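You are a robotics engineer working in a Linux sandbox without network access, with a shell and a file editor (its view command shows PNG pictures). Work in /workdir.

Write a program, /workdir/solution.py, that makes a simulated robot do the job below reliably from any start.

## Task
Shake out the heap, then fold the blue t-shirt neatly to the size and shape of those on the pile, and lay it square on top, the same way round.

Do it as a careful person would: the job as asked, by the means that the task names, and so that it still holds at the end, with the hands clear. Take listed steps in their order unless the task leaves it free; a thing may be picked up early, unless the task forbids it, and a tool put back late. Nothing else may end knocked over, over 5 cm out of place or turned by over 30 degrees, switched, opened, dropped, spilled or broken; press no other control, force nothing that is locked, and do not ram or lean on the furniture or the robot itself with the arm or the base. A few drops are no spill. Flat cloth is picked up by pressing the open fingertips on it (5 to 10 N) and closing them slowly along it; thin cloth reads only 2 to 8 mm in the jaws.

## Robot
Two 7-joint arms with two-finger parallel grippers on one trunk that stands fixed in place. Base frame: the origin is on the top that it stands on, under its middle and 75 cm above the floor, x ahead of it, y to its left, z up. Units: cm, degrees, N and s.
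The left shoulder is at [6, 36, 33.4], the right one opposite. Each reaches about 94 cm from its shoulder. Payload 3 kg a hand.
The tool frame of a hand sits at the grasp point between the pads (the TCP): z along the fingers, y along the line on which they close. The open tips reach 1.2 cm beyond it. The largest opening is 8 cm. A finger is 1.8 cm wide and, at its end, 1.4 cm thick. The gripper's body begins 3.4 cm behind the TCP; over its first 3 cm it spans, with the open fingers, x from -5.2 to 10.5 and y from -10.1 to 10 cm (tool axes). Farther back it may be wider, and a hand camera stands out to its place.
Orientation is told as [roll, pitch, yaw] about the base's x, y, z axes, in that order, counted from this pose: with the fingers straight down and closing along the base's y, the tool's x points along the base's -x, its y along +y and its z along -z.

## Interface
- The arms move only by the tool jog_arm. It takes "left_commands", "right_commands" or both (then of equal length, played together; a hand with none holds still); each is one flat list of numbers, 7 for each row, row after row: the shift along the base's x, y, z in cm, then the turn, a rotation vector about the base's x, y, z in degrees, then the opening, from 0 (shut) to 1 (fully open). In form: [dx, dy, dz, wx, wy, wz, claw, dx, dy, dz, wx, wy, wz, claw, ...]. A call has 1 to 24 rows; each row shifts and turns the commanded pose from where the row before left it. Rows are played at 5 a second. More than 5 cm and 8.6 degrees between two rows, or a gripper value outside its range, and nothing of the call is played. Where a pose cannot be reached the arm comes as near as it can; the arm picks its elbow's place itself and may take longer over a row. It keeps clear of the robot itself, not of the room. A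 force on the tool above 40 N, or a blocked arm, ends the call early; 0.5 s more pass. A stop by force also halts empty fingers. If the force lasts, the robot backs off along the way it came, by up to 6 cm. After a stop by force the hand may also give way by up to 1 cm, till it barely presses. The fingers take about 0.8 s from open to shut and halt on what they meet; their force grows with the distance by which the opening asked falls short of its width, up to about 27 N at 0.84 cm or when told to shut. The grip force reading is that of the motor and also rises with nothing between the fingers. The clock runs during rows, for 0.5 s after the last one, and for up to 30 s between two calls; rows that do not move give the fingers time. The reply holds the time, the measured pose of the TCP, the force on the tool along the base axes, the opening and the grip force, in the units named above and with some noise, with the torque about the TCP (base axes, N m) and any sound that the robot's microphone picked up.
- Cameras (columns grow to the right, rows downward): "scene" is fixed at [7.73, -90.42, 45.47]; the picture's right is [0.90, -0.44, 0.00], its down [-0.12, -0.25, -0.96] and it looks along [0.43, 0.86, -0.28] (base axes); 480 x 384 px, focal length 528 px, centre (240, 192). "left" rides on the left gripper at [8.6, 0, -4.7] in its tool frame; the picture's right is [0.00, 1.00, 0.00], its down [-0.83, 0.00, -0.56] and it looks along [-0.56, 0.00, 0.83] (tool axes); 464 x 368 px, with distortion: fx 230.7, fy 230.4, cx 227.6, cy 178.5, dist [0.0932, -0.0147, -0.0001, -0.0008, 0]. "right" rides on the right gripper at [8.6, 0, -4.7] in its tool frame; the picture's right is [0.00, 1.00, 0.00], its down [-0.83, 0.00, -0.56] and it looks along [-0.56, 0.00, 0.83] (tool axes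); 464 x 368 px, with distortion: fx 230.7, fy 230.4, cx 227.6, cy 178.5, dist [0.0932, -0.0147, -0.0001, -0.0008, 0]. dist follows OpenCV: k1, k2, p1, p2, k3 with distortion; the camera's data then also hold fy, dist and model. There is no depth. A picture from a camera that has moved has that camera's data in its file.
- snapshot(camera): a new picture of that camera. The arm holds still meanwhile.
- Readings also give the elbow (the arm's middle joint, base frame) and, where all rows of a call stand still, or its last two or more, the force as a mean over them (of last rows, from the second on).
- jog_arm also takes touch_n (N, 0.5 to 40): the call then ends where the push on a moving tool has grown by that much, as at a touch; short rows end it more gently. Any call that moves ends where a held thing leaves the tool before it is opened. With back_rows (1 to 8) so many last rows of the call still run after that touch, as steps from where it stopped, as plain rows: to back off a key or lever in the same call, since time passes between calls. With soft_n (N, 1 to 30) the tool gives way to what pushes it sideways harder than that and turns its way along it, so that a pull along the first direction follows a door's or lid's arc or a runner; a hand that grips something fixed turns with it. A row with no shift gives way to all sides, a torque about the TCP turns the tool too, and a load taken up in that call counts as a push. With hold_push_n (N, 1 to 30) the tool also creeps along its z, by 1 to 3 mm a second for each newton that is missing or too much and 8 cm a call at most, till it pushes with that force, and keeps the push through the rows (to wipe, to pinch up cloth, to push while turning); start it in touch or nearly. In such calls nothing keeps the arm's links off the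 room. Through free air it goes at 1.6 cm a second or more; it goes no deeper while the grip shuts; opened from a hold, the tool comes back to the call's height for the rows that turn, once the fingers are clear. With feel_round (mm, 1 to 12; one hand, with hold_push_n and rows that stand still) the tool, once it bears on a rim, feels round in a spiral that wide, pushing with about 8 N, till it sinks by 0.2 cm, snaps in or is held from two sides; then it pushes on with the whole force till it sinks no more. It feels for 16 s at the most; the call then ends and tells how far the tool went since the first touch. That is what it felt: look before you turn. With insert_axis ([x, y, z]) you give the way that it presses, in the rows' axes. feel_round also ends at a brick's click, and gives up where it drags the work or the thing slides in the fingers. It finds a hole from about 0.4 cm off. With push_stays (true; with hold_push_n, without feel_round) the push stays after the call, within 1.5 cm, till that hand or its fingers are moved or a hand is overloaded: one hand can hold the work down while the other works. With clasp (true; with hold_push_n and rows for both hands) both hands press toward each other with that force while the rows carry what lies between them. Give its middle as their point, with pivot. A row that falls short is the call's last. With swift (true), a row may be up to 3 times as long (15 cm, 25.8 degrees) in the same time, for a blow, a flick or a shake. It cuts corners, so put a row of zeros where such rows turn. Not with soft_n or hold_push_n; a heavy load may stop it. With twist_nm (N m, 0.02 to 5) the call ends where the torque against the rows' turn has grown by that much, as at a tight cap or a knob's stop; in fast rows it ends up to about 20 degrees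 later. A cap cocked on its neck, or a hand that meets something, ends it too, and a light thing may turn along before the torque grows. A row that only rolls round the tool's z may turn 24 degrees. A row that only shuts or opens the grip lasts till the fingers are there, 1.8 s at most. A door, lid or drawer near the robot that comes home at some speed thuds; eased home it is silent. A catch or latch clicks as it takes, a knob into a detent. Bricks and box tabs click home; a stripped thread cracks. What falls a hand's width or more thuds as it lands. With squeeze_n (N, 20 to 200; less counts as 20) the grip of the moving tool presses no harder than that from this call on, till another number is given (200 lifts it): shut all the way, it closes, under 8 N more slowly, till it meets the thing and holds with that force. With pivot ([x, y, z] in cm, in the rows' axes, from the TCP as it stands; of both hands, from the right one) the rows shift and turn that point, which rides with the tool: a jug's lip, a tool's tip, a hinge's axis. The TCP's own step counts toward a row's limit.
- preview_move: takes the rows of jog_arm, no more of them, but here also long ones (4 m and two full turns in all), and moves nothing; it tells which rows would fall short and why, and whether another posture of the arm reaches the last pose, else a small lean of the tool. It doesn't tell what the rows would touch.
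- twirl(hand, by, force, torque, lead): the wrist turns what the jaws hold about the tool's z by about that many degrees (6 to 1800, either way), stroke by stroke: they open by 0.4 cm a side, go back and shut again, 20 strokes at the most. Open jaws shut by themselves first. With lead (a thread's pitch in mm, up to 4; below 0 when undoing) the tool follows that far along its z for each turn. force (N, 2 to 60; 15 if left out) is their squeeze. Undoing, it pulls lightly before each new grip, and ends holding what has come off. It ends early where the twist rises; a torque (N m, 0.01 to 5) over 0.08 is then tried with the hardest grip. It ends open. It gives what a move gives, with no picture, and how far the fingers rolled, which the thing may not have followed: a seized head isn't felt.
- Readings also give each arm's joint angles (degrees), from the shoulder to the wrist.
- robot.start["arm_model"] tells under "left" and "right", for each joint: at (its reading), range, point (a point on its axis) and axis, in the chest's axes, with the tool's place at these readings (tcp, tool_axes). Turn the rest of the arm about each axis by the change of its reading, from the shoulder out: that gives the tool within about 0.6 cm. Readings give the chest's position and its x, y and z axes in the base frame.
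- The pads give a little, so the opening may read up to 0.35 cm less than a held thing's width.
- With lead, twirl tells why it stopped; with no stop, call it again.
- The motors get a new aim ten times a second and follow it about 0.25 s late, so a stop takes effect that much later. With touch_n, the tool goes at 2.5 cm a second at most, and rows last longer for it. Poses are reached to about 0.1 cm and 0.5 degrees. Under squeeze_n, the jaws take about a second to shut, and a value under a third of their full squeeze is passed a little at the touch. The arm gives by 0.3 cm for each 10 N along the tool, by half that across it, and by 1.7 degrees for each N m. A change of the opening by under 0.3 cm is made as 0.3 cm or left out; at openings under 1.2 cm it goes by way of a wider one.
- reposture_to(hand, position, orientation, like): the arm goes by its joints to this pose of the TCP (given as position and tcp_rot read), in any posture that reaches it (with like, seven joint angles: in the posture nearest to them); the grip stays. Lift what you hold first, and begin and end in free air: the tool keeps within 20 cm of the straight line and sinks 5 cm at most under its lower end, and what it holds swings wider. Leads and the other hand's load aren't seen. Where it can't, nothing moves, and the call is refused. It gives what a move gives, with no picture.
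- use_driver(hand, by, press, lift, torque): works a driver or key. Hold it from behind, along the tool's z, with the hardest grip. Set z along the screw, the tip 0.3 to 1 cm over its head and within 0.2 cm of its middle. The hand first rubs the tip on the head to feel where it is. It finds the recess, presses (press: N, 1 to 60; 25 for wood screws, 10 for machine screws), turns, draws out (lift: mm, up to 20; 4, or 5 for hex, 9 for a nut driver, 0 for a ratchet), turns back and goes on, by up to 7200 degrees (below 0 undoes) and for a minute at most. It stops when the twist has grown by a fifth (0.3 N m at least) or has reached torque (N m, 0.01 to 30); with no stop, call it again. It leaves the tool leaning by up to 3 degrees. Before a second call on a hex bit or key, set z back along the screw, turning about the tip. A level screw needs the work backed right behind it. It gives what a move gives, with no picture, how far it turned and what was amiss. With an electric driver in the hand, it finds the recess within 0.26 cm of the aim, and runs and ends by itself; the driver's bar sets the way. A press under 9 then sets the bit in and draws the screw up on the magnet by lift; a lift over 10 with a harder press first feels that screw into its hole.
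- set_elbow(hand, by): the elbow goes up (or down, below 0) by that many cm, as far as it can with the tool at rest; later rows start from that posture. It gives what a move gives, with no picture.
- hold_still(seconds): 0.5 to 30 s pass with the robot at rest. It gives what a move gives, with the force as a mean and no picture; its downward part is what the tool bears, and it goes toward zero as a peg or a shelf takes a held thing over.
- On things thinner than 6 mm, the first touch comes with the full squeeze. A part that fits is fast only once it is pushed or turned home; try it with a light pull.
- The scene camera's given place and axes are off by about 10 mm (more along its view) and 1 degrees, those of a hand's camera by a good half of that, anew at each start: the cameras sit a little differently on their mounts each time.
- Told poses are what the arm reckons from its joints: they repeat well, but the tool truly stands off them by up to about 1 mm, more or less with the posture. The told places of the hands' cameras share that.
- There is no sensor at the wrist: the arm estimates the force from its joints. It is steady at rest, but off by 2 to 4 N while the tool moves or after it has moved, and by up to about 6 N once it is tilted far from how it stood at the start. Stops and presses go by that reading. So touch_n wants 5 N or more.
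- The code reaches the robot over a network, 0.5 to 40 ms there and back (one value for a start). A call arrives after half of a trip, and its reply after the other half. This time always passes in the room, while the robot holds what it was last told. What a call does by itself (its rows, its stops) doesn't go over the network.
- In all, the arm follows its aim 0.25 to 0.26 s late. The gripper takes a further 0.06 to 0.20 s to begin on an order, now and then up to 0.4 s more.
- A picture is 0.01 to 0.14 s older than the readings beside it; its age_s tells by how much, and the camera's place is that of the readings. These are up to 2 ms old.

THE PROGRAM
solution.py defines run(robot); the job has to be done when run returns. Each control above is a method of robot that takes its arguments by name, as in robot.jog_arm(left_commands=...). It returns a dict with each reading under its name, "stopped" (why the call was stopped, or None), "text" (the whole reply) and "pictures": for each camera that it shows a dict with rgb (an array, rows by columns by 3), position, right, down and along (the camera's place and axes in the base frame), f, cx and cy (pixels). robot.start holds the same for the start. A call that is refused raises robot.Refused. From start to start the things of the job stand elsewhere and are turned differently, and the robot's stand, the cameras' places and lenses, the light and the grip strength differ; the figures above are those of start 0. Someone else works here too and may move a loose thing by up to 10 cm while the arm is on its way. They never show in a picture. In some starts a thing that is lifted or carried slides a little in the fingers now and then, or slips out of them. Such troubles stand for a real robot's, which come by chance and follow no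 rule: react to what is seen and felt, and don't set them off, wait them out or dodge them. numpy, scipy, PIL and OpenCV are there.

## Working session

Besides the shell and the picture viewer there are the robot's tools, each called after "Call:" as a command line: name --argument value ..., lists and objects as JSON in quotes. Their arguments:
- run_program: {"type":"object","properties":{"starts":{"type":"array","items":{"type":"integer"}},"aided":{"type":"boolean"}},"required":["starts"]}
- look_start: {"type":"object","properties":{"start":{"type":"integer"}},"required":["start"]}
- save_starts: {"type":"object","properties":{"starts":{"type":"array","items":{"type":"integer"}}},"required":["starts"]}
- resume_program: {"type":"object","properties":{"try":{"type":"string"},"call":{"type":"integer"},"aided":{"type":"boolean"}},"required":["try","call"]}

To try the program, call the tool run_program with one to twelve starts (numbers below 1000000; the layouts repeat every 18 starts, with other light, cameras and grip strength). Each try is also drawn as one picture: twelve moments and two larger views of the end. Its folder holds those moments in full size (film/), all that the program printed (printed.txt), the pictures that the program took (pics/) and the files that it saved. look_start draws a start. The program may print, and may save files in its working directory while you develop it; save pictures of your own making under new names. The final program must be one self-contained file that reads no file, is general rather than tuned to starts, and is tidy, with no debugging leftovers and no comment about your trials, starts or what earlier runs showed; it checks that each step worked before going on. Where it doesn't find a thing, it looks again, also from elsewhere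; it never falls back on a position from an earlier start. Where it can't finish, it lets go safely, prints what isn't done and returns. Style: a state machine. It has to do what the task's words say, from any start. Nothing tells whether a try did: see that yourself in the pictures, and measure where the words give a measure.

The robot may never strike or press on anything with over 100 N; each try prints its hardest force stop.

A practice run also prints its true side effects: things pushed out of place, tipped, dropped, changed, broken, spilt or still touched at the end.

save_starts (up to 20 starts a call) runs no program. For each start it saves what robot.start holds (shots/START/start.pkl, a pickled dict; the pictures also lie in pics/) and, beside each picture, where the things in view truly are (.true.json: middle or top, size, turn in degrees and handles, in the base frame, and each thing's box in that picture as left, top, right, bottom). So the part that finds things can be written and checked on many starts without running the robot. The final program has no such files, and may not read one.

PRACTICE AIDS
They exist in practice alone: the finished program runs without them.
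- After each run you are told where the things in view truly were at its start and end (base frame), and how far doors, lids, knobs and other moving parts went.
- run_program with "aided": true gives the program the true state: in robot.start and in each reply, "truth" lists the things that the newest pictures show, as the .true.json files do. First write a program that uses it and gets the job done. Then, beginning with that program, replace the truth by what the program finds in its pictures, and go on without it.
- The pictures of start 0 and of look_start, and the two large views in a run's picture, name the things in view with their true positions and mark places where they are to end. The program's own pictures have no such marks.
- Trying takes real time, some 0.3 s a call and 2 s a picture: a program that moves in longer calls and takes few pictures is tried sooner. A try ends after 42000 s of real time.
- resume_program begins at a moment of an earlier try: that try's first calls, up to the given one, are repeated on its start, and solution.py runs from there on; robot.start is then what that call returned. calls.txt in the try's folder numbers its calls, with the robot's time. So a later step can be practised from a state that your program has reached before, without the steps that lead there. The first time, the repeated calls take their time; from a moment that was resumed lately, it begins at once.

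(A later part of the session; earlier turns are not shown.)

```bash
cd /workdir && cat s/2_vision.py
```

```text
# ------------------------------------------------------------------------------------ seeing

CELL = 0.3
GRID = np.arange(0, 118, CELL)[:, None] + 1j * np.arange(-80, 100, CELL)
FINGER_ROW = 235               # the fingers show below this row of a hand's picture

Place = namedtuple("Place", "spot angle")
Camera = namedtuple("Camera", "mount grey")


def project(picture, mount, spots, z):
    """Columns and rows of points; mount corrects the camera's told place and axes."""
    axes = np.array([picture["right"], picture["down"], picture["along"]])
    world = np.stack(np.broadcast_arrays(np.real(spots), np.imag(spots), z), axis=-1) - picture["position"]
    local = (world @ axes.T - mount[:3]) @ Rotation.from_rotvec(mount[3:], degrees=True).as_matrix()
    x, y = (local[..., k] / np.maximum(local[..., 2], 1e-3) for k in (0, 1))
    k1, k2, p1, p2, k3 = picture.get("dist", np.zeros(5))
    r2 = np.minimum(x * x + y * y, 3)
    bulge = 1 + r2 * (k1 + r2 * (k2 + r2 * k3))
    return (picture["cx"] + picture["f"] * (x * bulge + 2 * p1 * x * y + p2 * (r2 + 2 * x * x)),
            picture["cy"] + picture.get("fy", picture["f"]) * (y * bulge + 2 * p2 * x * y + p1 * (r2 + 2 * y * y)))


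def tints(rgb):
    """Log blue over red, log blue over green and log brightness."""
    red, green, blue = np.moveaxis(np.log(cv2.GaussianBlur(rgb.astype(np.float32), (0, 0), 0.6) + 6), -1, 0)
    return np.stack([blue - red, blue - green, green], axis=-1)


def table_tint(picture):
    """The tint of the grey table in a picture of the work area, which tells the camera's colour cast."""
    column, row = project(picture, np.zeros(6), np.arange(50, 85)[:, None] + 1j * np.arange(-25, 35), 0)
    tint = cv2.remap(tints(picture["rgb"]), column.astype(np.float32), row.astype(np.float32), cv2.INTER_NEAREST,
                     borderMode=cv2.BORDER_REPLICATE)
    return np.median(tint[tint[..., 0] < np.percentile(tint[..., 0], 25) + 0.2], axis=0)


def cells(spots):
    """The grid's (column, row) of each spot."""
    index = (np.asarray(spots) - GRID[0, 0]) / CELL
    return np.round(np.stack([index.imag, index.real], axis=-1)).astype(np.int32)


def sample(layer, spots):
    column, row = np.moveaxis(cells(spots), -1, 0)
    return layer[np.clip(row, 0, GRID.shape[0] - 1), np.clip(column, 0, GRID.shape[1] - 1)]


def polygon(corners):
    return cv2.fillPoly(np.zeros(GRID.shape, np.uint8), [cells(corners)], 1) > 0


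def hull(spots):
    return cv2.fillConvexPoly(np.zeros(GRID.shape, np.uint8), cv2.convexHull(cells(spots)), 1) > 0


def clearance(mask):
    """How far each cell is from the mask."""
    return cv2.distanceTransform((~mask).astype(np.uint8), cv2.DIST_L2, 5) * CELL


def blobs(mask, least_area):
    """The mask's connected parts, the largest first."""
    labels, _ = ndimage.label(ndimage.binary_opening(mask))
    areas = np.bincount(labels.ravel())[1:] * CELL ** 2
    return [labels == k + 1 for k in np.argsort(-areas) if areas[k] > least_area]


def rectangle(place, size, margin=0.0):
    """The corners of a rectangle whose size is length + i width."""
    half = size / 2 + margin * (1 + 1j)
    return place.spot + toward(place.angle) * np.array([half, -half.conjugate(), -half, half.conjugate()])


def turned(place, by):
    return Place(place.spot, place.angle + by)


def relative(place, frame):
    return Place((place.spot - frame.spot) / toward(frame.angle), place.angle - frame.angle)


class Plan:
    """What some pictures show of a level plane, drawn from straight above."""

    def __init__(self, pictures, camera, z):
        tint = np.zeros(GRID.shape + (3,), np.float32)
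        self.seen = np.zeros(GRID.shape, bool)
        for picture in pictures:
            column, row = (part.astype(np.float32) for part in project(picture, camera.mount, GRID, z))
            fresh = (column > 0) & (column < picture["rgb"].shape[1] - 1) & (row > 0) & (row < FINGER_ROW) & ~self.seen
            tint[fresh] = cv2.remap(tints(picture["rgb"]), column, row, cv2.INTER_LINEAR)[fresh] - camera.grey
            self.seen |= fresh
        self.blueness, over_green, brightness = np.moveaxis(tint, -1, 0)
        self.cloth = ndimage.binary_fill_holes((self.blueness > 0.23) & (over_green > 0.1))
        self.grey = self.seen & (np.abs(self.blueness) < 0.14) & (np.abs(over_green) < 0.08) & (brightness > -0.5)

    def prints(self):
        """Each shirt print in view: the emblem's orange middle and the way from it to the lettering."""
        inside = clearance(~self.cloth) > 1
        found = []
        for blob in blobs(inside & (self.blueness < -0.4), 5):
            emblem = GRID[blob].mean()
            ring = inside & (np.abs(np.abs(GRID - emblem) - 9.6) < 3.2)
            letters = GRID[ring & (self.blueness < 0.7 * np.median(self.blueness[ring]))] - emblem
            axis = unit(letters.sum())
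            for band in (3.5, 2.0):
                letters = letters[np.abs((letters / axis).real - 7.7) < band]
                if len(letters) * CELL ** 2 < 10:
                    break
                across = 1j * unit(np.sqrt(np.mean((letters - letters.mean()) ** 2)))
                axis = across if (across / axis).real > 0 else -across
            else:
                found.append(Place(emblem, heading(axis)))
        return found

    def print_near(self, spot, within):
        near = [found for found in self.prints() if abs(found.spot - spot) < within]
        return min(near, key=lambda found: abs(found.spot - spot), default=None)


def fit_mount(pictures, grey, emblem, z):
    """The correction of the camera's mount under which all pictures agree on where the emblem is."""
    level = np.zeros(6)
    sightings = []
    for picture in pictures:
        found = Plan([picture], Camera(level, grey), z).print_near(emblem, 6)
        if found:
            sightings.append((picture, project(picture, level, found.spot, z)))

    def misfit(guess):
        spot = emblem + complex(*guess[6:8])
        pixels = [np.subtract(project(picture, guess[:6], spot, z + guess[8]), seen) for picture, seen in sightings]
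        return np.concatenate([*np.divide(pixels, 0.5), guess[:6] / 0.5, guess[8:] / 0.2])

    if len(sightings) >= 4:
        fit = optimize.least_squares(misfit, np.zeros(9))
        if np.abs(fit.fun).max() < 6:
            return fit.x[:6]
    raise Trouble("the pictures of the pile do not agree")


class Shirt:
    """The shirt's silhouette as it lies."""

    def __init__(self, mask, plan):
        self.mask = mask
        self.spots = GRID[mask]
        self.area = len(self.spots) * CELL ** 2
        contour = max(cv2.findContours(mask.astype(np.uint8), cv2.RETR_EXTERNAL, cv2.CHAIN_APPROX_NONE)[0], key=len)
        self.corners = GRID[tuple(cv2.approxPolyDP(contour, 1 / CELL, True)[:, 0, ::-1].T)]
        self.print = next((found for found in plan.prints() if sample(mask, found.spot)), None)
        self.face_up = np.count_nonzero((clearance(~mask) > 6) & (plan.blueness < 0.15)) * CELL ** 2 > 8

    def ends(self):
        return max(itertools.combinations(self.corners, 2), key=lambda pair: abs(pair[0] - pair[1]))

    def length(self):
        return abs(np.subtract(*self.ends()))

    def tip(self, direction):
        return self.corners[np.argmax((self.corners / direction).real)]

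    def inward(self, corner):
        return unit(self.spots[np.abs(self.spots - corner) < 8].mean() - corner)

    def angle(self, corner, radius):
        """How wide the cloth opens from a corner, within this radius."""
        return math.degrees(np.count_nonzero(np.abs(self.spots - corner) < radius) * CELL ** 2 / (radius ** 2 / 2))

    def grip(self, corner, misses=0):
        """Where to pinch a corner: the farther in, the more pointed it is."""
        return corner + (np.interp(self.angle(corner, 14), (45, 70), (4.2, 2.6)) + 1.5 * misses) * self.inward(corner)

    def across(self, down):
        """The leftmost and the rightmost spot, this far beyond the end that is next to the robot."""
        row = self.spots[np.abs(self.spots.real - self.spots.real.min() - down) < 1]
        return row[np.argmax(row.imag)], row[np.argmin(row.imag)]

    def upright(self):
        """Whether it lies at full length with a broad end, the shoulders, toward the robot."""
        return np.ptp(self.spots.real) > 58 and abs(np.subtract(*self.across(10))) > 32

    def hangs_facing(self, grips):
        """Whether the front would face the robot, were the shirt held up by these grips."""
        return self.face_up == (((self.spots.mean() - grips["right"]) / (grips["left"] - grips["right"])).imag > 0)

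    def cover(self, origin, axis, along, across):
        """The share of a rectangle, given in axes from the origin, that the shirt covers."""
        local = np.arange(*along)[:, None] + 1j * np.arange(*across)
        return sample(self.mask, origin + axis * local).mean()

    def edges(self, shortest, longest):
        """The straight edges as (start, direction, length), with the shirt to their left."""
        for start, end in itertools.permutations(self.corners, 2):
            axis, length = unit(end - start), abs(end - start)
            if (shortest < length < longest and self.cover(start, axis, (5, length - 5), (2.5, 4)) > 0.93
                    and self.cover(start, axis, (-3, length + 3), (-7, -3)) < 0.03):
                yield start, axis, length

    def free_hem(self):
        """Two grips at the corners of a hem that lies free between straight sides."""
        def fit(edge):
            start, axis, width = edge
            beside = max(self.cover(start, axis, ends, (0, 16)) for ends in ((-9, -4), (width + 4, width + 9)))
            askew = self.print and abs(wrap(heading(-1j * axis) - self.print.angle)) > 30
            return self.cover(start, axis, (2, width - 2), (2, 18)) - beside - abs(width - HEM_WIDTH) / 60 - bool(askew)

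        grips = []
        for start, axis, width in sorted((edge for edge in self.edges(42, 53) if fit(edge) > 0.85), key=fit)[::-1]:
            local = np.linspace(0.15, 0.85, 25)[:, None] * width + 1j * np.arange(-5, 5, 0.1)
            edge = local[np.arange(25), sample(self.mask, start + axis * local).argmax(axis=1)]
            axis *= unit(1 + 1j * np.polyfit(edge.real, edge.imag, 1)[0])
            near = (self.spots - start) / axis
            near = near[near.imag < 10]
            first, second = (near[np.argmin(near.imag + side * near.real)] for side in (1, -1))
            level = 1j * (max(first.imag, second.imag) + 2)
            grips.append((start + axis * (first.real + 1.7 + level), start + axis * (second.real - 1.7 + level)))
        return grips

    def hem_below_print(self):
        """Two grips at the corners that lie farthest below the print of a shirt that is mostly open."""
        if not self.print or self.area < 2000:
            return []
        corners = [self.tip(toward(self.print.angle + side * 40)) for side in (1, -1)]
        return [tuple(map(self.grip, corners))] if 33 < abs(corners[0] - corners[1]) < 53 else []

    def held_corners(self):
        """The two corners by which it was spread, the more pointed one first."""
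        return sorted((self.tip(toward(angle)) for angle in (125, -125)), key=lambda corner: self.angle(corner, 22))

    def hanging_hem(self):
        """Two grips at a pointed corner that was held and at the lone corner that hung next to it."""
        pointed, blunt = self.held_corners()
        lone = self.tip(1 + 0.7 * unit(pointed - blunt))
        shallow = abs(pointed - blunt) > 62 and np.ptp(self.spots.real) < 40.5
        found = shallow and self.angle(lone, 10) < 112 and abs(lone - pointed) < HEM_WIDTH
        return [(self.grip(pointed), self.grip(lone))] if found else []


class Front:
    """A silhouette with its print up, measured down from the collar's tips and across to the left."""

    DOWN = np.arange(-6, 76, CELL)
    ACROSS = np.arange(-42, 42, CELL)

    def __init__(self, mask, shirt_print):
        self.mask = mask
        self.print = shirt_print
        self.emblem = shirt_print.spot
        self.axis = toward(shirt_print.angle)
        self.neck = self.emblem - EMBLEM_DROP * self.axis
        local = self.local(GRID[mask])
        self.tips = []
        for side in (1, -1):
            collar = local[np.abs(side * local.imag - 7.5) < 3.5]
            self.tips.append(self.spot(collar[collar.real < collar.real.min() + 0.6].mean() - 0.3))
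        self.neck = np.mean(self.tips)
        self.axis = unit(self.axis + unit(self.emblem - self.neck))
        self.length = self.bottom(0)

    def local(self, spot):
        return (spot - self.neck) / self.axis

    def spot(self, local):
        return self.neck + self.axis * local

    def collar_shows(self, leeway):
        emblem = self.local(self.emblem)
        return abs(abs(self.tips[0] - self.tips[1]) - 14.7) < 2 and abs(emblem - EMBLEM_DROP) < leeway

    def bottom(self, across):
        """How far down the cloth reaches, about this far to the left of the middle."""
        covered = sample(self.mask, self.spot(self.DOWN[:, None] + 1j * (across + np.arange(-3, 3.1))))
        return np.median(np.where(covered, self.DOWN[:, None], 0).max(axis=0)) + CELL / 2

    def edge(self, side, start, end):
        """The points of the left (1) or right (-1) edge between two levels, in the front's own axes."""
        down = np.arange(start, end, 0.5)
        covered = sample(self.mask, self.spot(down[:, None] + 1j * self.ACROSS))
        return down + 1j * side * (np.where(covered, side * self.ACROSS, 0).max(axis=1) + CELL / 2)

    def edge_line(self, side, start, end):
        """That edge as a straight line, across by down, and how far the edge strays from it."""
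        edge = self.edge(side, start, end)
        line = np.poly1d(np.polyfit(edge.real, edge.imag, 1))
        return line, np.abs(edge.imag - line(edge.real)).max()

    def folded(self, side):
        return np.abs(self.edge(side, 8, 26).imag).max() < 19

    def packet(self):
        """The place and size of a folded shirt, and how far its edges stray from that rectangle."""
        slope = np.mean([self.edge_line(side, 6, self.length - 2)[0][1] for side in (1, -1)])
        upright = unit(1 + 1j * slope)
        left, right = ((self.edge(side, 6, self.length - 2) / upright).imag for side in (1, -1))
        middle = complex(self.length / 2, (np.median(left) + np.median(right)) / 2)
        stray = max(np.abs(edge - np.median(edge)).max() for edge in (left, right))
        return (Place(self.spot(middle * upright), heading(self.axis * upright)),
                complex(self.length, np.median(left) - np.median(right)), stray)

    def flaw(self, wanted):
        """How far a folded shirt is from neat, square and the wanted size; 1 is the limit."""
        place, size, stray = self.packet()
        local = (GRID[self.mask] - place.spot) / toward(place.angle)
        collar = (self.neck - place.spot) / toward(place.angle)
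        return max(abs(np.ptp(local.real) - wanted.real) / 2.2, abs(np.ptp(local.imag) - wanted.imag) / 2.4,
                   abs(size - wanted) / 2.4, stray / 1.5, abs(collar.imag) / 2)
```

```bash
cd /workdir && cat s/3_pile.py
```

```text
# -------------------------------------------------------------------------- sliding the pile

PUSH_LEAN = 22.0               # the fingers lean toward the pile, so that they touch only its foot
PUSH_SLANT = 16.0              # and, shut, this far along its side where that is needed to reach it
PUSH_HEIGHT = 1.75
GYRATION = 240.0               # the square of the radius at which the table's friction acts on the pile
FACINGS = np.array([1, 1j, -1, -1j])
STANCES = [(hand, slant) for slant in (0, PUSH_SLANT, -PUSH_SLANT) for hand in HANDS]


class Push:
    """A push with the fingertips on one side of the pile, which moves it along an arc.

    facing is the push's direction in the pile's axes, offset how far from the side's middle it acts.
    Arrays in their place describe many pushes at once.
    """

    def __init__(self, start, size, facing, length, offset):
        self.start, self.size, self.facing, self.length = start, size, facing, length
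        sideways = np.imag(facing) != 0
        most = np.where(sideways, 9, 3)
        self.offset = np.clip(offset, -most, most)
        self.swing = -np.degrees(self.offset * length / GYRATION)
        self.contact = facing * (1j * self.offset - np.where(sideways, size.imag, size.real) / 2 - FINGERTIP)

    @classmethod
    def aimed(cls, start, size, goal):
        """The single push that ends nearest to the goal."""
        way = (goal.spot - start.spot) / toward(start.angle)
        facing = FACINGS[np.round(heading(way) / 90).astype(int) % 4]
        way = way / facing
        length = np.maximum(np.abs(way), 1)
        trust = length ** 2 / (length ** 2 + 1200)
        swing = trust * 2 * heading(way) + (1 - trust) * (goal.angle - start.angle)
        return cls(start, size, facing, length / np.sinc(swing / 360), -GYRATION * np.radians(swing) / length)

    def pick(self, index):
        spot, angle, *rest = (part[index] for part in
                              np.broadcast_arrays(*self.start, self.facing, self.length, self.offset))
        return Push(Place(spot, angle), self.size, *rest)

    def place(self, part=1.0):
        swing = self.swing * part
        chord = self.facing * self.length * part * np.sinc(swing / 360)
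        return Place(self.start.spot + chord * toward(self.start.angle + swing / 2), self.start.angle + swing)

    def fingers(self, part, back=0.0):
        """Where the fingers are after this part of the push, and which way they push."""
        spot, angle = self.place(part)
        return spot + toward(angle) * (self.contact - back * self.facing), toward(angle) * self.facing

    def stances(self):
        """Which of the STANCES reach along the whole push."""
        stations = self.fingers(0, 3), self.fingers(0.5), self.fingers(1)
        return np.array([sum(overreach(hand, spot, PUSH_HEIGHT, complex(PUSH_LEAN, slant) * facing)
                             for spot, facing in stations) < 0.9 for hand, slant in STANCES])


class Route:
    """Plans the moves that take the pile to a goal, clear of the shirt and on the table."""

    def __init__(self, size, table, shirt, bare):
        self.size, self.bare = size + 0.4 + 0.4j, bare
        self.from_edge = clearance(~table)
        from_shirt = clearance(shirt)
        from_bench = clearance((GRID.real < 50) & (clearance(table) > 2) & (GRID.imag < 66))
        self.free_for_pile = np.minimum(from_shirt, from_bench) > 1.2
        self.free_for_hand = (from_shirt > 12) & (from_bench > 5)

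    def fits(self, place):
        axis = toward(place.angle)
        fine = sample(self.from_edge, place.spot) > 10
        for corner in rectangle(Place(0, 0), self.size):
            fine &= sample(self.free_for_pile, place.spot + axis * corner)
        return fine

    def effort(self, push):
        stances = push.stances()
        fine = stances.any(axis=0)
        for part in (0, 0.33, 0.67, 1):
            fine &= sample(self.free_for_hand, push.fingers(part, 4)[0]) & self.fits(push.place(max(part, 0.15)))
        drift = np.where(stances[:2].any(axis=0), 0.002, 0.03) * push.length ** 2
        return np.where(fine, 10 + 0.15 * push.length + drift + 0.06 * push.offset ** 2, np.inf)

    def fan(self, start):
        facing, length, offset = (part.ravel() for part in
                                  np.meshgrid(FACINGS, np.geomspace(3, 45, 12), np.linspace(-9, 9, 9)))
        return Push(start, self.size, *(part[(facing.imag != 0) | (np.abs(offset) < 5)] for part in (facing, length, offset)))

    def finish(self, places, goal, miss):
        """The cost of ending at these places, or after one more push from them; miss is 1 at the limit."""
        def flaw(place):
            return 25 * miss(place) ** 2 + 80 * (miss(place) > 0.8)

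        last = Push.aimed(places, self.size, goal)
        cost = flaw(last.place())
        promising = cost <= max(100, cost.min())
        cost[promising] += self.effort(last.pick(promising))
        return np.minimum(flaw(places), np.where(promising, cost, np.inf))

    def first_move(self, start, goal, miss):
        """A Push, a Place to drag a bare pile to, or None where nothing would help."""
        fan, direct = self.fan(start), Push.aimed(start, self.size, goal)
        drags = np.append(np.outer([3, 6, 10, 15], toward(np.arange(0, 360, 30))), goal.spot - start.spot)
        dragged = Place(start.spot + drags, np.full(len(drags), start.angle))
        may_drag = self.fits(dragged) & [self.bare and reaches("left", spot) for spot in dragged.spot]
        moves = [direct, *map(fan.pick, range(len(fan.length))), *map(Place, *dragged)]
        spots, angles = (np.hstack(parts) for parts in zip(direct.place(), fan.place(), dragged))
        cost = np.hstack([self.effort(direct), self.effort(fan), np.where(may_drag, 20 + 2 * np.abs(drags), np.inf)])
        first = np.arange(len(moves))
        least, best = 25 * miss(start) ** 2 + 80, None
        for _ in range(6):
            spots, angles, first, cost = (part[cost < least] for part in (spots, angles, first, cost))
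            if not len(cost):
                break
            total = cost + self.finish(Place(spots, angles), goal, miss)
            if total.min() < least:
                least, best = total.min(), moves[first[total.argmin()]]
            order = np.argsort(cost + 0.6 * np.abs(spots - goal.spot))
            _, distinct = np.unique(np.round(spots[order] / 3) + 1000 * np.round(angles[order] / 8), return_index=True)
            beam = order[np.sort(distinct)[:300], None]
            onward = self.fan(Place(spots[beam], angles[beam]))
            spots, angles, first, cost = np.broadcast_arrays(*onward.place(), first[beam], cost[beam] + self.effort(onward))
        return best


def off_by(goal, along, across, turn):
    """A measure of how far places are from the goal, which is 1 at these leeways."""
    def miss(place):
        way = (place.spot - goal.spot) / toward(goal.angle)
        return np.sqrt((way.real / along) ** 2 + (way.imag / across) ** 2 + ((place.angle - goal.angle) / turn) ** 2)
    return miss
```

```bash
cd /workdir && head -c 29000 s/4_job.py
```

```text
# ----------------------------------------------------------------------------------- the job

class Job:
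    """The state machine. Each state is a method that returns the next state, or None at the end."""

    VISITS = {"survey": 5, "shake": 20, "spread": 24, "lay_flat": 20, "turn_over": 10, "fold_side": 18,
              "fold_bottom": 8, "draw": 6, "take_off": 6, "return_pile": 5, "recover": 30}

    def __init__(self, robot):
        self.robot = robot
        self.arms = Arms(robot)
        self.visits = Counter()
        self.done = []             # the states that have handled the shirt, in their order
        self.undone = "the shirt is not folded and not on the pile"
        self.resume = self.survey  # where to go on after trouble
        self.camera = None
        self.table = None
        self.size = None           # of a folded shirt: length + i width
        self.home = None           # where the pile belongs
        self.pile = None           # where it is
        self.pile_print = None     # the place of the topmost print, in the pile's axes
        self.pile_height = PILE_HEIGHT
        self.foot_twist = 0.0      # how the lowest shirt, which the fingers push, is turned against the pile
        self.shirt = None
        self.front = None
        self.grips = None          # where the next step takes hold
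        self.held = None           # where the last one let go

    def work(self):
        state = self.survey
        try:
            while state:
                state = self.step(state)
        except GiveUp as reason:
            self.wind_up()
            print(f"Not done: {self.undone} ({reason}).")

    def step(self, state):
        name = state.__name__
        self.visits[name] += 1
        if self.visits[name] > self.VISITS.get(name, 120):
            raise GiveUp(f"the step '{name}' did not succeed")
        try:
            return state()
        except Trouble:
            self.done.append("trouble")
            return self.recover

    # Looking

    def picture(self, spot, z, yaw=0.0, lean=None):
        self.arms.travel(left=pose("left", spot, z, yaw, WIDE, lean), right=self.arms.rest("right"))
        self.robot.hold_still(seconds=0.5)
        return self.robot.snapshot(camera="left")["pictures"]["left"]

    def overview(self, y=3.0):
        """Two pictures that together show the table from the robot to its far edge."""
        z = 59 + 0.6 * min(y, 0)
        return [self.picture(complex(39, y), z, lean=-24), self.picture(complex(47, y), z - 1, lean=4)]

    def plan(self, pictures, height):
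        return Plan(pictures, self.camera, self.arms.table_z + height)

    def spot_pile(self, pictures, within):
        """Updates the pile's place from its topmost print; tells whether that was seen."""
        expected = self.pile.spot + toward(self.pile.angle) * self.pile_print.spot
        found = self.plan(pictures, self.pile_height).print_near(expected, within)
        if found:
            angle = wrap(found.angle - self.pile_print.angle)
            self.pile = Place(found.spot - toward(angle) * self.pile_print.spot, angle)
        return found is not None

    def find_pile(self):
        for aside, within in ((0, 14), (-12, 22), (12, 30)):
            pictures = self.overview(np.clip(self.pile.spot.imag + aside, -10, 55))
            if self.spot_pile(pictures, within):
                return pictures
        raise GiveUp("the pile is not to be seen")

    def beside_pile(self, pictures, height):
        """The shirt: the largest piece of blue cloth in the pictures that is not the pile."""
        plan = self.plan(pictures, height)
        eye = pictures[-1]["position"]
        foot = rectangle(self.pile, self.size, 2.5)
        top = foot + (foot - complex(*eye[:2])) * self.pile_height / eye[2]
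        on_top = (clearance(self.table) < 3) | (GRID.real < 55)
        pieces = blobs(plan.cloth & on_top & ~hull(np.append(foot, top)), 150)
        return Shirt(pieces[0], plan) if pieces else None

    def find_shirt(self, height=0.6):
        for y in (3, -18, 35):
            self.shirt = self.beside_pile(self.overview(y), height)
            if self.shirt:
                return
        raise GiveUp("the shirt is not to be seen")

    # Getting ready

    def survey(self):
        """Finds the table, the pile and the heap, and gauges the camera on the pile's print."""
        aside = 6 * (self.visits["survey"] - 1)
        pictures = self.overview(3 - aside) + self.overview(45 + aside)
        self.camera = Camera(np.zeros(6), table_tint(pictures[1]))
        plan = self.plan(pictures, 0)
        surface = blobs(ndimage.binary_opening(plan.grey, iterations=8), 1500)
        prints = self.plan(pictures[::-1], PILE_HEIGHT).prints()
        piles = [found for piece in blobs(plan.cloth, 700) for found in prints if sample(piece, found.spot)]
        if not surface or not piles:
            return self.survey
        self.table = hull(GRID[surface[0]])
        free = clearance(plan.cloth | ~self.table) * (np.abs(np.abs(GRID - SHOULDER["left"]) - 55) < 15)
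        self.arms.feel_table(GRID.flat[np.argmax(free)])

        emblem = piles[0].spot
        yaws = azimuth("left", emblem) + np.array([-75, 0, 75])
        close = [self.picture(emblem - toward(yaw) * 6, 34, yaw) for yaw in yaws]
        mount = fit_mount(pictures + close, self.camera.grey, emblem, self.arms.table_z + PILE_HEIGHT)
        self.camera = Camera(mount, self.camera.grey)
        plans = [self.plan([picture], PILE_HEIGHT) for picture in close + pictures]
        found = plans[1].print_near(emblem, 6) or piles[0]
        top = np.all([plan.cloth | ~plan.seen for plan in plans], axis=0) & (np.abs(GRID - emblem) < 30)
        front = Front(blobs(top, 300)[0], found)
        length = EMBLEM_DROP + front.length - front.local(found.spot).real
        self.size = complex(length, front.packet()[1].imag) + ROUNDING
        self.pile_print = Place(EMBLEM_DROP - length / 2, 0.0)
        self.home = self.pile = Place(found.spot - toward(found.angle) * self.pile_print.spot, found.angle)
        self.shirt = self.beside_pile(pictures[:2], 2)
        return self.make_room

    def make_room(self):
        """Slides the pile aside where it lies in the way of the spread shirt."""
        self.resume = self.make_room
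        area = polygon(WORK_AREA)
        gap, overhang = clearance(area) - clearance(~area), clearance(self.table)
        corners = rectangle(Place(0, 0), self.size)
        rim = np.linspace(corners, np.roll(corners, 1), 2, endpoint=False).ravel()

        def miss(place):
            spots = [place.spot + toward(place.angle) * point for point in rim]
            return np.sqrt(np.maximum(0, 3 - sample(gap, spots).min(axis=0)) / 4
                           + (sample(overhang, spots).max(axis=0) / 10) ** 2
                           + (np.maximum(0, place.spot.real - 68) / 16) ** 2 + ((place.angle - 5) / 80) ** 2)

        if gap[polygon(rectangle(self.pile, self.size))].min() < -1:
            self.slide_pile(Place(complex(min(self.pile.spot.real, 70), 52), 0.0), miss)
        return self.assess

    # Deciding what the shirt needs

    def assess(self):
        self.resume = self.assess
        self.find_shirt(1.5 if self.done[-1:] == ["fold_bottom"] else 0.6)
        if "shake" not in self.done:
            return self.shake
        return self.next_fold() or self.next_by_hem() or self.next_spread() or self.shake

    def misses(self):
        """How many steps in a row have just gone wrong."""
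        return len(list(itertools.takewhile(lambda name: name == "trouble", reversed(self.done))))

    def last_step(self):
        """The last step that handled the shirt to its end, and how many times in a row it did."""
        for name, times in itertools.groupby(name for name in reversed(self.done) if name != "trouble"):
            return name, len(list(times))
        return None, 0

    def next_fold(self):
        """The next state for a shirt that lies face up, smooth and straight."""
        if not self.shirt.print or self.misses() >= 3:
            return None
        front = self.front = Front(self.shirt.mask, self.shirt.print)
        folded = {side: front.folded(side) for side in (1, -1)}
        leeway = 2.5 if any(folded.values()) else min(2.0, 1.3 + 0.1 * self.visits["lay_flat"])
        if not front.collar_shows(leeway) or abs(heading(front.axis)) > 12:
            return None
        if all(folded.values()) and front.length < self.size.real + 4:
            return self.fetch_pile if front.flaw(self.size) < 1.3 else None
        if abs(front.length - front.local(front.emblem).real - SHIRT_LENGTH + EMBLEM_DROP) > 1.4 * leeway:
            return None
        half = self.size.imag / 2 - 0.3
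        lines, middle = {}, {}
        for side in folded:
            lines[side], stray = front.edge_line(side, 7 if folded[side] else 36, front.length - 4)
            middle[side] = lines[side](front.length) - side * (half - TAPER if folded[side] else HEM_WIDTH / 2)
            if stray > 0.8 * leeway:
                return None
        if max(abs(middle[1] - middle[-1]), abs(middle[1] + middle[-1]) / 2) > 1.6 * leeway:
            return None
        if all(folded.values()):
            level = self.size.real + 0.8
            slope = (lines[1][1] + lines[-1][1]) / 2
            self.grips = share_out(*(front.spot(complex(level - side * slope * half, lines[side](level) - side * 2))
                                     for side in folded))
            return self.grips and self.fold_bottom
        side = min((side for side in folded if not folded[side]), key=lambda side: side * front.neck.imag)
        at_shoulder = side * half + (lines[-side](6) + side * half) / 2 * folded[-side]
        at_hem = side * (half - TAPER) + (middle[-side] if folded[-side] else (middle[1] + middle[-1]) / 2)
        far, near = HANDS[::side]
        self.grips = {far: front.spot(complex(front.bottom(at_hem) - 3, at_hem)),
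                      near: front.spot(complex(6, at_shoulder))}
        return abs(self.grips[near].imag) < 18.5 and reaches(far, self.grips[far]) and self.fold_side

    def next_by_hem(self):
        """The next state for a shirt whose hem can be made out, unless it was just laid by that."""
        shirt, (name, times) = self.shirt, self.last_step()
        if name not in ("spread", "turn_over", "lay_flat") or self.misses() >= 3:
            return None
        if name == "lay_flat" and (times >= 3 or shirt.upright()):
            return None
        for hem in shirt.free_hem() + shirt.hem_below_print() + (shirt.hanging_hem() if name == "spread" else []):
            self.grips = share_out(*(spot + self.misses() * shirt.inward(spot) for spot in hem), shirt.hangs_facing)
            if self.grips and np.abs(np.subtract.outer(hem, self.held)).min(axis=1).max() > 12:
                return self.lay_flat
        return None

    def next_spread(self):
        """The next state for a shirt that has two far corners to be spread by."""
        shirt, (name, times) = self.shirt, self.last_step()
        if self.misses() >= 3:
            return None
        if name == "shake" and shirt.length() > 62:
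            corners = shirt.ends()
        elif name == "spread" and times < 4:
            held = shirt.held_corners()
            lowest = shirt.tip(1 + 0.25 * unit(held[0] - held[1]))
            corners = lowest, max(held, key=lambda corner: abs(corner - lowest))
        elif name == "lay_flat" and shirt.upright() and "shake" in self.done[-9:]:
            corners = shirt.across(20)
        else:
            return None
        self.grips = share_out(*(shirt.grip(corner, self.misses()) for corner in corners))
        if not self.grips:
            return None
        return self.turn_over if name != "shake" and shirt.hangs_facing(self.grips) else self.spread

    # Opening the shirt out

    def let_go(self, step, opening):
        self.held = [self.arms.spot(hand) for hand in HANDS]
        self.arms.release(opening)
        self.done.append(step)
        return self.assess

    def shake(self):
        """Lifts the shirt clear by one hand, shakes it and trails it out, which bares its lowest corner.

        It counts as shaken out once it has hung from such a corner; until then it is only loosened.
        """
        arms, shirt = self.arms, self.shirt
        middle = shirt.spots.mean()
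        corners = sorted(shirt.corners, key=lambda corner: -abs(corner - middle))
        trailed = self.last_step()[0] in ("loosen", "shake")
        if trailed:
            corners.insert(0, min(shirt.ends(), key=np.real))
        options = [(hand, corner) for corner in corners for hand in ("right", "left")
                   if reaches(hand, shirt.grip(corner))]
        if not options:
            raise GiveUp("the shirt is out of reach")
        hand, corner = options[2 * (self.misses() // 2) % len(options)]
        spot = shirt.grip(corner, self.misses() % 2)
        arms.pinch({hand: (spot, jaw_yaw(hand, spot, shirt.inward(corner)))}, 5, 1.1 if trailed else 1.6)
        self.trail(hand)
        return self.let_go("shake" if shirt.length() > 56 else "loosen", 5)

    def trail(self, hand):
        arms = self.arms
        above, tail, head = (complex(x, y * SIDE[hand]) for x, y in ((44, 6), (24, -17), (77, 30)))
        shakes = [(above - 5 * way, 81 + 4 * way) for way in (-1, 1, -1, 1)]
        lift = [((arms.spot(hand) + above) / 2, max(40, arms.height(hand))), (above, 84)]
        arms.lead({hand: lift + shakes}, [10, 10, 14, 14, 14, 14])
        arms.lead({hand: [(tail, 80), (tail, 74), (head - 4 * unit(head - tail), 7), (head, 3.5)]}, [7, 2, 8, 4])

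    def hold_up(self):
        """Lifts the shirt by two corners and draws it taut; returns the distance between the hands."""
        arms = self.arms
        arms.pinch_pair(self.grips, opening=5, thickness=1.1)
        middle, course, length = arms.line()
        length = min(length - 2, 68)
        arms.carry((middle, course, length, 18, 8), (complex(60, SPREAD_Y), 90, length, 60, 10))
        return arms.tauten(77)

    def spread(self):
        """Holds the shirt up by two corners and lays it down toward the robot."""
        length = self.hold_up()
        end = 37 if self.last_step()[0] == "shake" else 31
        self.arms.carry(*((complex(x, SPREAD_Y), 90, length, height, step)
                          for x, height, step in ((85, 57, 8), (85, 54, 2), (end + 4, 8, 7), (end, 4.5, 4))))
        return self.let_go("spread", 5)

    def turn_over(self):
        """Holds the shirt up by its sleeves and sets the hem down end on, so that the hands change sides."""
        length = min(self.hold_up(), 57)
        self.arms.carry((54 - 7j, 70, length, 59, 9), (50 - 9j, 0, length, 56, 8), (50 - 9j, 0, length, 53, 1),
                        (50 + 16j, 0, length, 29, 6), (50 + 16j, 0, length, 8, 6))
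        return self.let_go("turn_over", 5)

    def lay_flat(self):
        """Lets the shirt hang by its hem and lays it out with the collar toward the robot."""
        arms = self.arms
        arms.pinch_pair(self.grips)
        middle, course, length = arms.line()
        arms.carry(((middle + 45) / 2, (course + 90) / 2, length, 35, 10), (34, 90, length, 69, 10))
        if length < HEM_WIDTH - 5:
            length = arms.tauten(HEM_WIDTH - 3)
        arms.carry(*((x, 90, length, height, step) for x, height, step in
                     ((12.5, 68, 5.5), (13, 66.5, 1), (18.5, 62, 4), (73, 7, 7), (78.5, 2.5, 4))))
        return self.let_go("lay_flat", 3.5)

    # Folding

    def peel(self, inward, lifts, stretch):
        """Folds under what lies beyond the held line.

        The line is lifted inward until the flap hangs, and is laid back where it was, on the flap.
        lifts: how far inward and how high, by hand.
        """
        arms = self.arms
        _, course, length = arms.line()
        along = toward(course)
        stops = {}
        for hand, (far, high) in lifts.items():
            start = arms.spot(hand) + SIDE[hand] * along * stretch / 2
            low = arms.height(hand) + 0.6
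            stops[hand] = [(start + inward * by, height) for by, height in
                           ((0.4 * far, 0.7 * high), (far, high), (far - 1, high - 0.5), (2.5, low + 1.3), (0, low))]
        higher = max(HANDS, key=lambda hand: lifts[hand][1])
        for leg, ((spot, height), (other, other_height)) in enumerate(zip(stops[higher], stops[OTHER[higher]])):
            aside = ((spot - other) / along).imag
            ahead = math.sqrt((length + stretch) ** 2 - aside ** 2 - (height - other_height) ** 2)
            stops[higher][leg] = other + along * complex(SIDE[higher] * ahead, aside), height
        arms.lead(stops, [6, 6, 0.4, 4.5, 2])

    def fold_side(self):
        far = max(HANDS, key=lambda hand: self.grips[hand].real)
        self.arms.pinch_pair(self.grips)
        self.peel(-1j * SIDE[far] * self.front.axis, {far: HEM_LIFT, OTHER[far]: SLEEVE_LIFT}, 1.5)
        return self.let_go("fold_side", 3.5)

    def fold_bottom(self):
        self.arms.pinch_pair(self.grips, thickness=1.1)
        self.peel(1j * toward(self.arms.line()[1]), dict.fromkeys(HANDS, BOTTOM_LIFT), 0.5)
        return self.let_go("fold_bottom", 3.5)

    # Laying the shirt on the pile

    def slide_pile(self, goal, miss, bare=True):
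        """Slides the pile toward the goal until its miss is under 1; tells whether that was reached."""
        shirt = self.shirt.mask if bare and self.shirt else np.zeros(GRID.shape, bool)
        route = Route(self.size, self.table, shirt, bare)
        for _ in range(9):
            if miss(self.pile) < 1:
                break
            move = route.first_move(turned(self.pile, self.foot_twist), turned(goal, self.foot_twist),
                                    lambda foot: miss(turned(foot, -self.foot_twist)))
            if move is None:
                break
            pushing = isinstance(move, Push)
            (self.push_pile if pushing else self.drag_pile)(move)
            self.find_pile()
            if pushing and move.length > 5:
                self.foot_twist += 0.8 * (np.clip(move.place().angle - self.pile.angle, -5, 5) - self.foot_twist)
        return miss(self.pile) < 1

    def push_pile(self, push):
        arms = self.arms
        hand, slant = STANCES[push.stances().argmax()]
        yaw = jaw_yaw(hand, *push.fingers(0.5))
        z = arms.table_z + PUSH_HEIGHT + 0.022 * abs(slant)

        def at(part, back=0.0):
            spot, facing = push.fingers(part, back)
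            return pose(hand, spot, z, yaw + push.swing * (part - 0.5), 0 if slant else WIDE,
                        complex(PUSH_LEAN, slant) * facing)

        arms.travel(**{hand: raised(at(0, 3), 13), OTHER[hand]: arms.rest(OTHER[hand])})
        arms.move({hand: raised(at(0, 3), 5), "step": 4}, {hand: at(0, 3), "step": 1.7}, {hand: at(0), "step": 1.5})
        self.pile = push.place(0.5)
        arms.move(*({hand: at(part)} for part in np.linspace(0, 1, 2 + int(push.length / 3))[1:]))
        self.pile = push.place(1)
        arms.move({hand: at(1, 3), "step": 2})

    def drag_pile(self, place):
        arms = self.arms
        on_top = pose("left", self.pile.spot, arms.table_z + PILE_HEIGHT + FINGERTIP + 0.6,
                      azimuth("left", self.pile.spot), WIDE)
        arms.travel(left=raised(on_top, 8), right=arms.rest("right"))
        arms.move({"left": on_top, "step": 2.5})
        arms.move({"left": arms.shifted("left"), "rows": 6},
                  {"left": arms.shifted("left", place.spot - self.pile.spot), "step": 1.5}, hold_push_n=12)
        self.pile = place

    def fetch_pile(self):
        """Brings the pile in line beyond the folded shirt, where both hands reach across it."""
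        packet, size, _ = self.front.packet()
        untouched = self.pile is self.home
        self.find_pile()
        if untouched:
            self.home = self.pile
        berth = Place(packet.spot + toward(packet.angle) * ((size.real + self.size.real) / 2 + 3), packet.angle)
        self.slide_pile(berth, off_by(berth, 1.7, 3, 7))
        return self.draw

    def draw(self):
        """Takes the folded shirt by the corners of its lower fold and draws it onto the pile."""
        arms = self.arms
        self.find_shirt(1.5)
        if not self.shirt.print:
            return self.make_room
        packet, size, _ = Front(self.shirt.mask, self.shirt.print).packet()
        corner = size / 2 - (3 + 2.5j)
        arms.pinch_pair({"left": packet.spot + toward(packet.angle) * corner,
                         "right": packet.spot + toward(packet.angle) * corner.conjugate()}, opening=5, thickness=1.4)
        self.resume = self.inspect
        middle, course, length = arms.line()
        axis, square, length = toward(self.pile.angle), self.pile.angle + 90, length + 0.5
        end = self.pile.spot + axis * (corner.real + 0.3)
        arms.carry((middle - 3 * axis, course, length, 11, 4), (middle - 2 * axis, course, length, 18, 4),
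                   (end - 17 * axis, square, length, 20, 3.5), (end - 7 * axis, square, length, 19, 3),
                   (end - 2 * axis, square, length, 12, 3), (end, square, length, np.interp(end.real, (87, 91), (7, 9.5)), 2),
                   floor=PILE_HEIGHT)
        arms.release(4.5)
        self.done.append("draw")
        return self.inspect

    def view_top(self):
        """The outline of the pile with the shirt on it, as two close pictures agree on it."""
        spot, angle = self.pile
        pictures = [self.picture(spot - 14 * toward(angle), 48, angle), self.picture(spot + 10j, 46, -90)]
        found = self.plan(pictures, PILE_HEIGHT + FOLDED_HEIGHT).print_near(spot, 12)
        plans = [self.plan([picture], PILE_HEIGHT + FOLDED_HEIGHT / 2) for picture in pictures]
        top = (np.all([plan.cloth | ~plan.seen for plan in plans], axis=0)
               & np.any([plan.cloth for plan in plans], axis=0) & (np.abs(GRID - spot) < 35))
        return found and Front(blobs(top, 0)[0], found)

    def inspect(self):
        """Checks that the shirt lies neat and square on the pile."""
        top = self.view_top()
        if not top or not top.collar_shows(2.5) or top.flaw(self.size) > 1:
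            return self.take_off
        self.pile_height = PILE_HEIGHT + FOLDED_HEIGHT
        self.pile_print = relative(top.print, self.pile)
        self.undone = "the shirt is on the pile, but the pile is not back in its place"
        return self.return_pile

    def take_off(self):
        """Takes a shirt that lies badly on the pile off again, to fold it anew."""
        arms = self.arms
        self.resume = self.take_off
        plan = self.plan(self.overview(), PILE_HEIGHT)
        pieces = blobs(plan.cloth & polygon(WORK_AREA), 150)
        if not pieces:
            raise GiveUp("the shirt is not to be seen")
        cloth = Shirt(min(pieces, key=lambda piece: GRID[piece].real.min()), plan)
        spot = cloth.grip(cloth.tip(-1), 1 + self.misses())
        arms.pinch({"right": (spot, azimuth("right", spot))}, 4, PILE_HEIGHT + 2)
        arms.lead({"right": [(spot + 5, 40), (44 - 6j, 84), (38 - 25j, 80), (34 - 25j, 12)]}, [4, 8, 6, 7])
        self.let_go("take_off", 5)
        return self.make_room

    def return_pile(self):
        self.resume = self.return_pile
        if not self.slide_pile(self.home, off_by(self.home, 2.3, 2.3, 9), bare=False):
            raise GiveUp("the pile cannot be slid there")
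        top = self.view_top()
        self.arms.travel(**{hand: self.arms.rest(hand) for hand in HANDS})
        if not top or top.flaw(self.size) > 1.3:
            self.undone = "the shirt does not lie square on the pile"
            raise GiveUp("it shifted while the pile was slid back")
        return None

    # After trouble

    def recover(self):
        """Lays down what is still held, lets go and takes the job up again."""
        arms = self.arms
        holding = [hand for hand in HANDS if arms.holds(hand)]
        if holding and self.misses() < 3:
            if len(holding) == 1 and arms.height(holding[0]) > 30:
                empty = OTHER[holding[0]]
                arms.travel(**{empty: arms.rest(empty)})
                self.trail(holding[0])
                self.done.append("shake")
            else:
                arms.lead({hand: [(arms.spot(hand), min(arms.height(hand), 8))] for hand in holding}, [4])
        arms.release(5)
        return self.resume

    def wind_up(self):
        """Lets go and takes the hands clear."""
        try:
            self.arms.release(5)
            self.arms.travel(**{hand: self.arms.rest(hand) for hand in HANDS})
        except Trouble as trouble:
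            print(f"The hands could not be taken clear ({trouble}).")


def run(robot):
    Job(robot).work()
```

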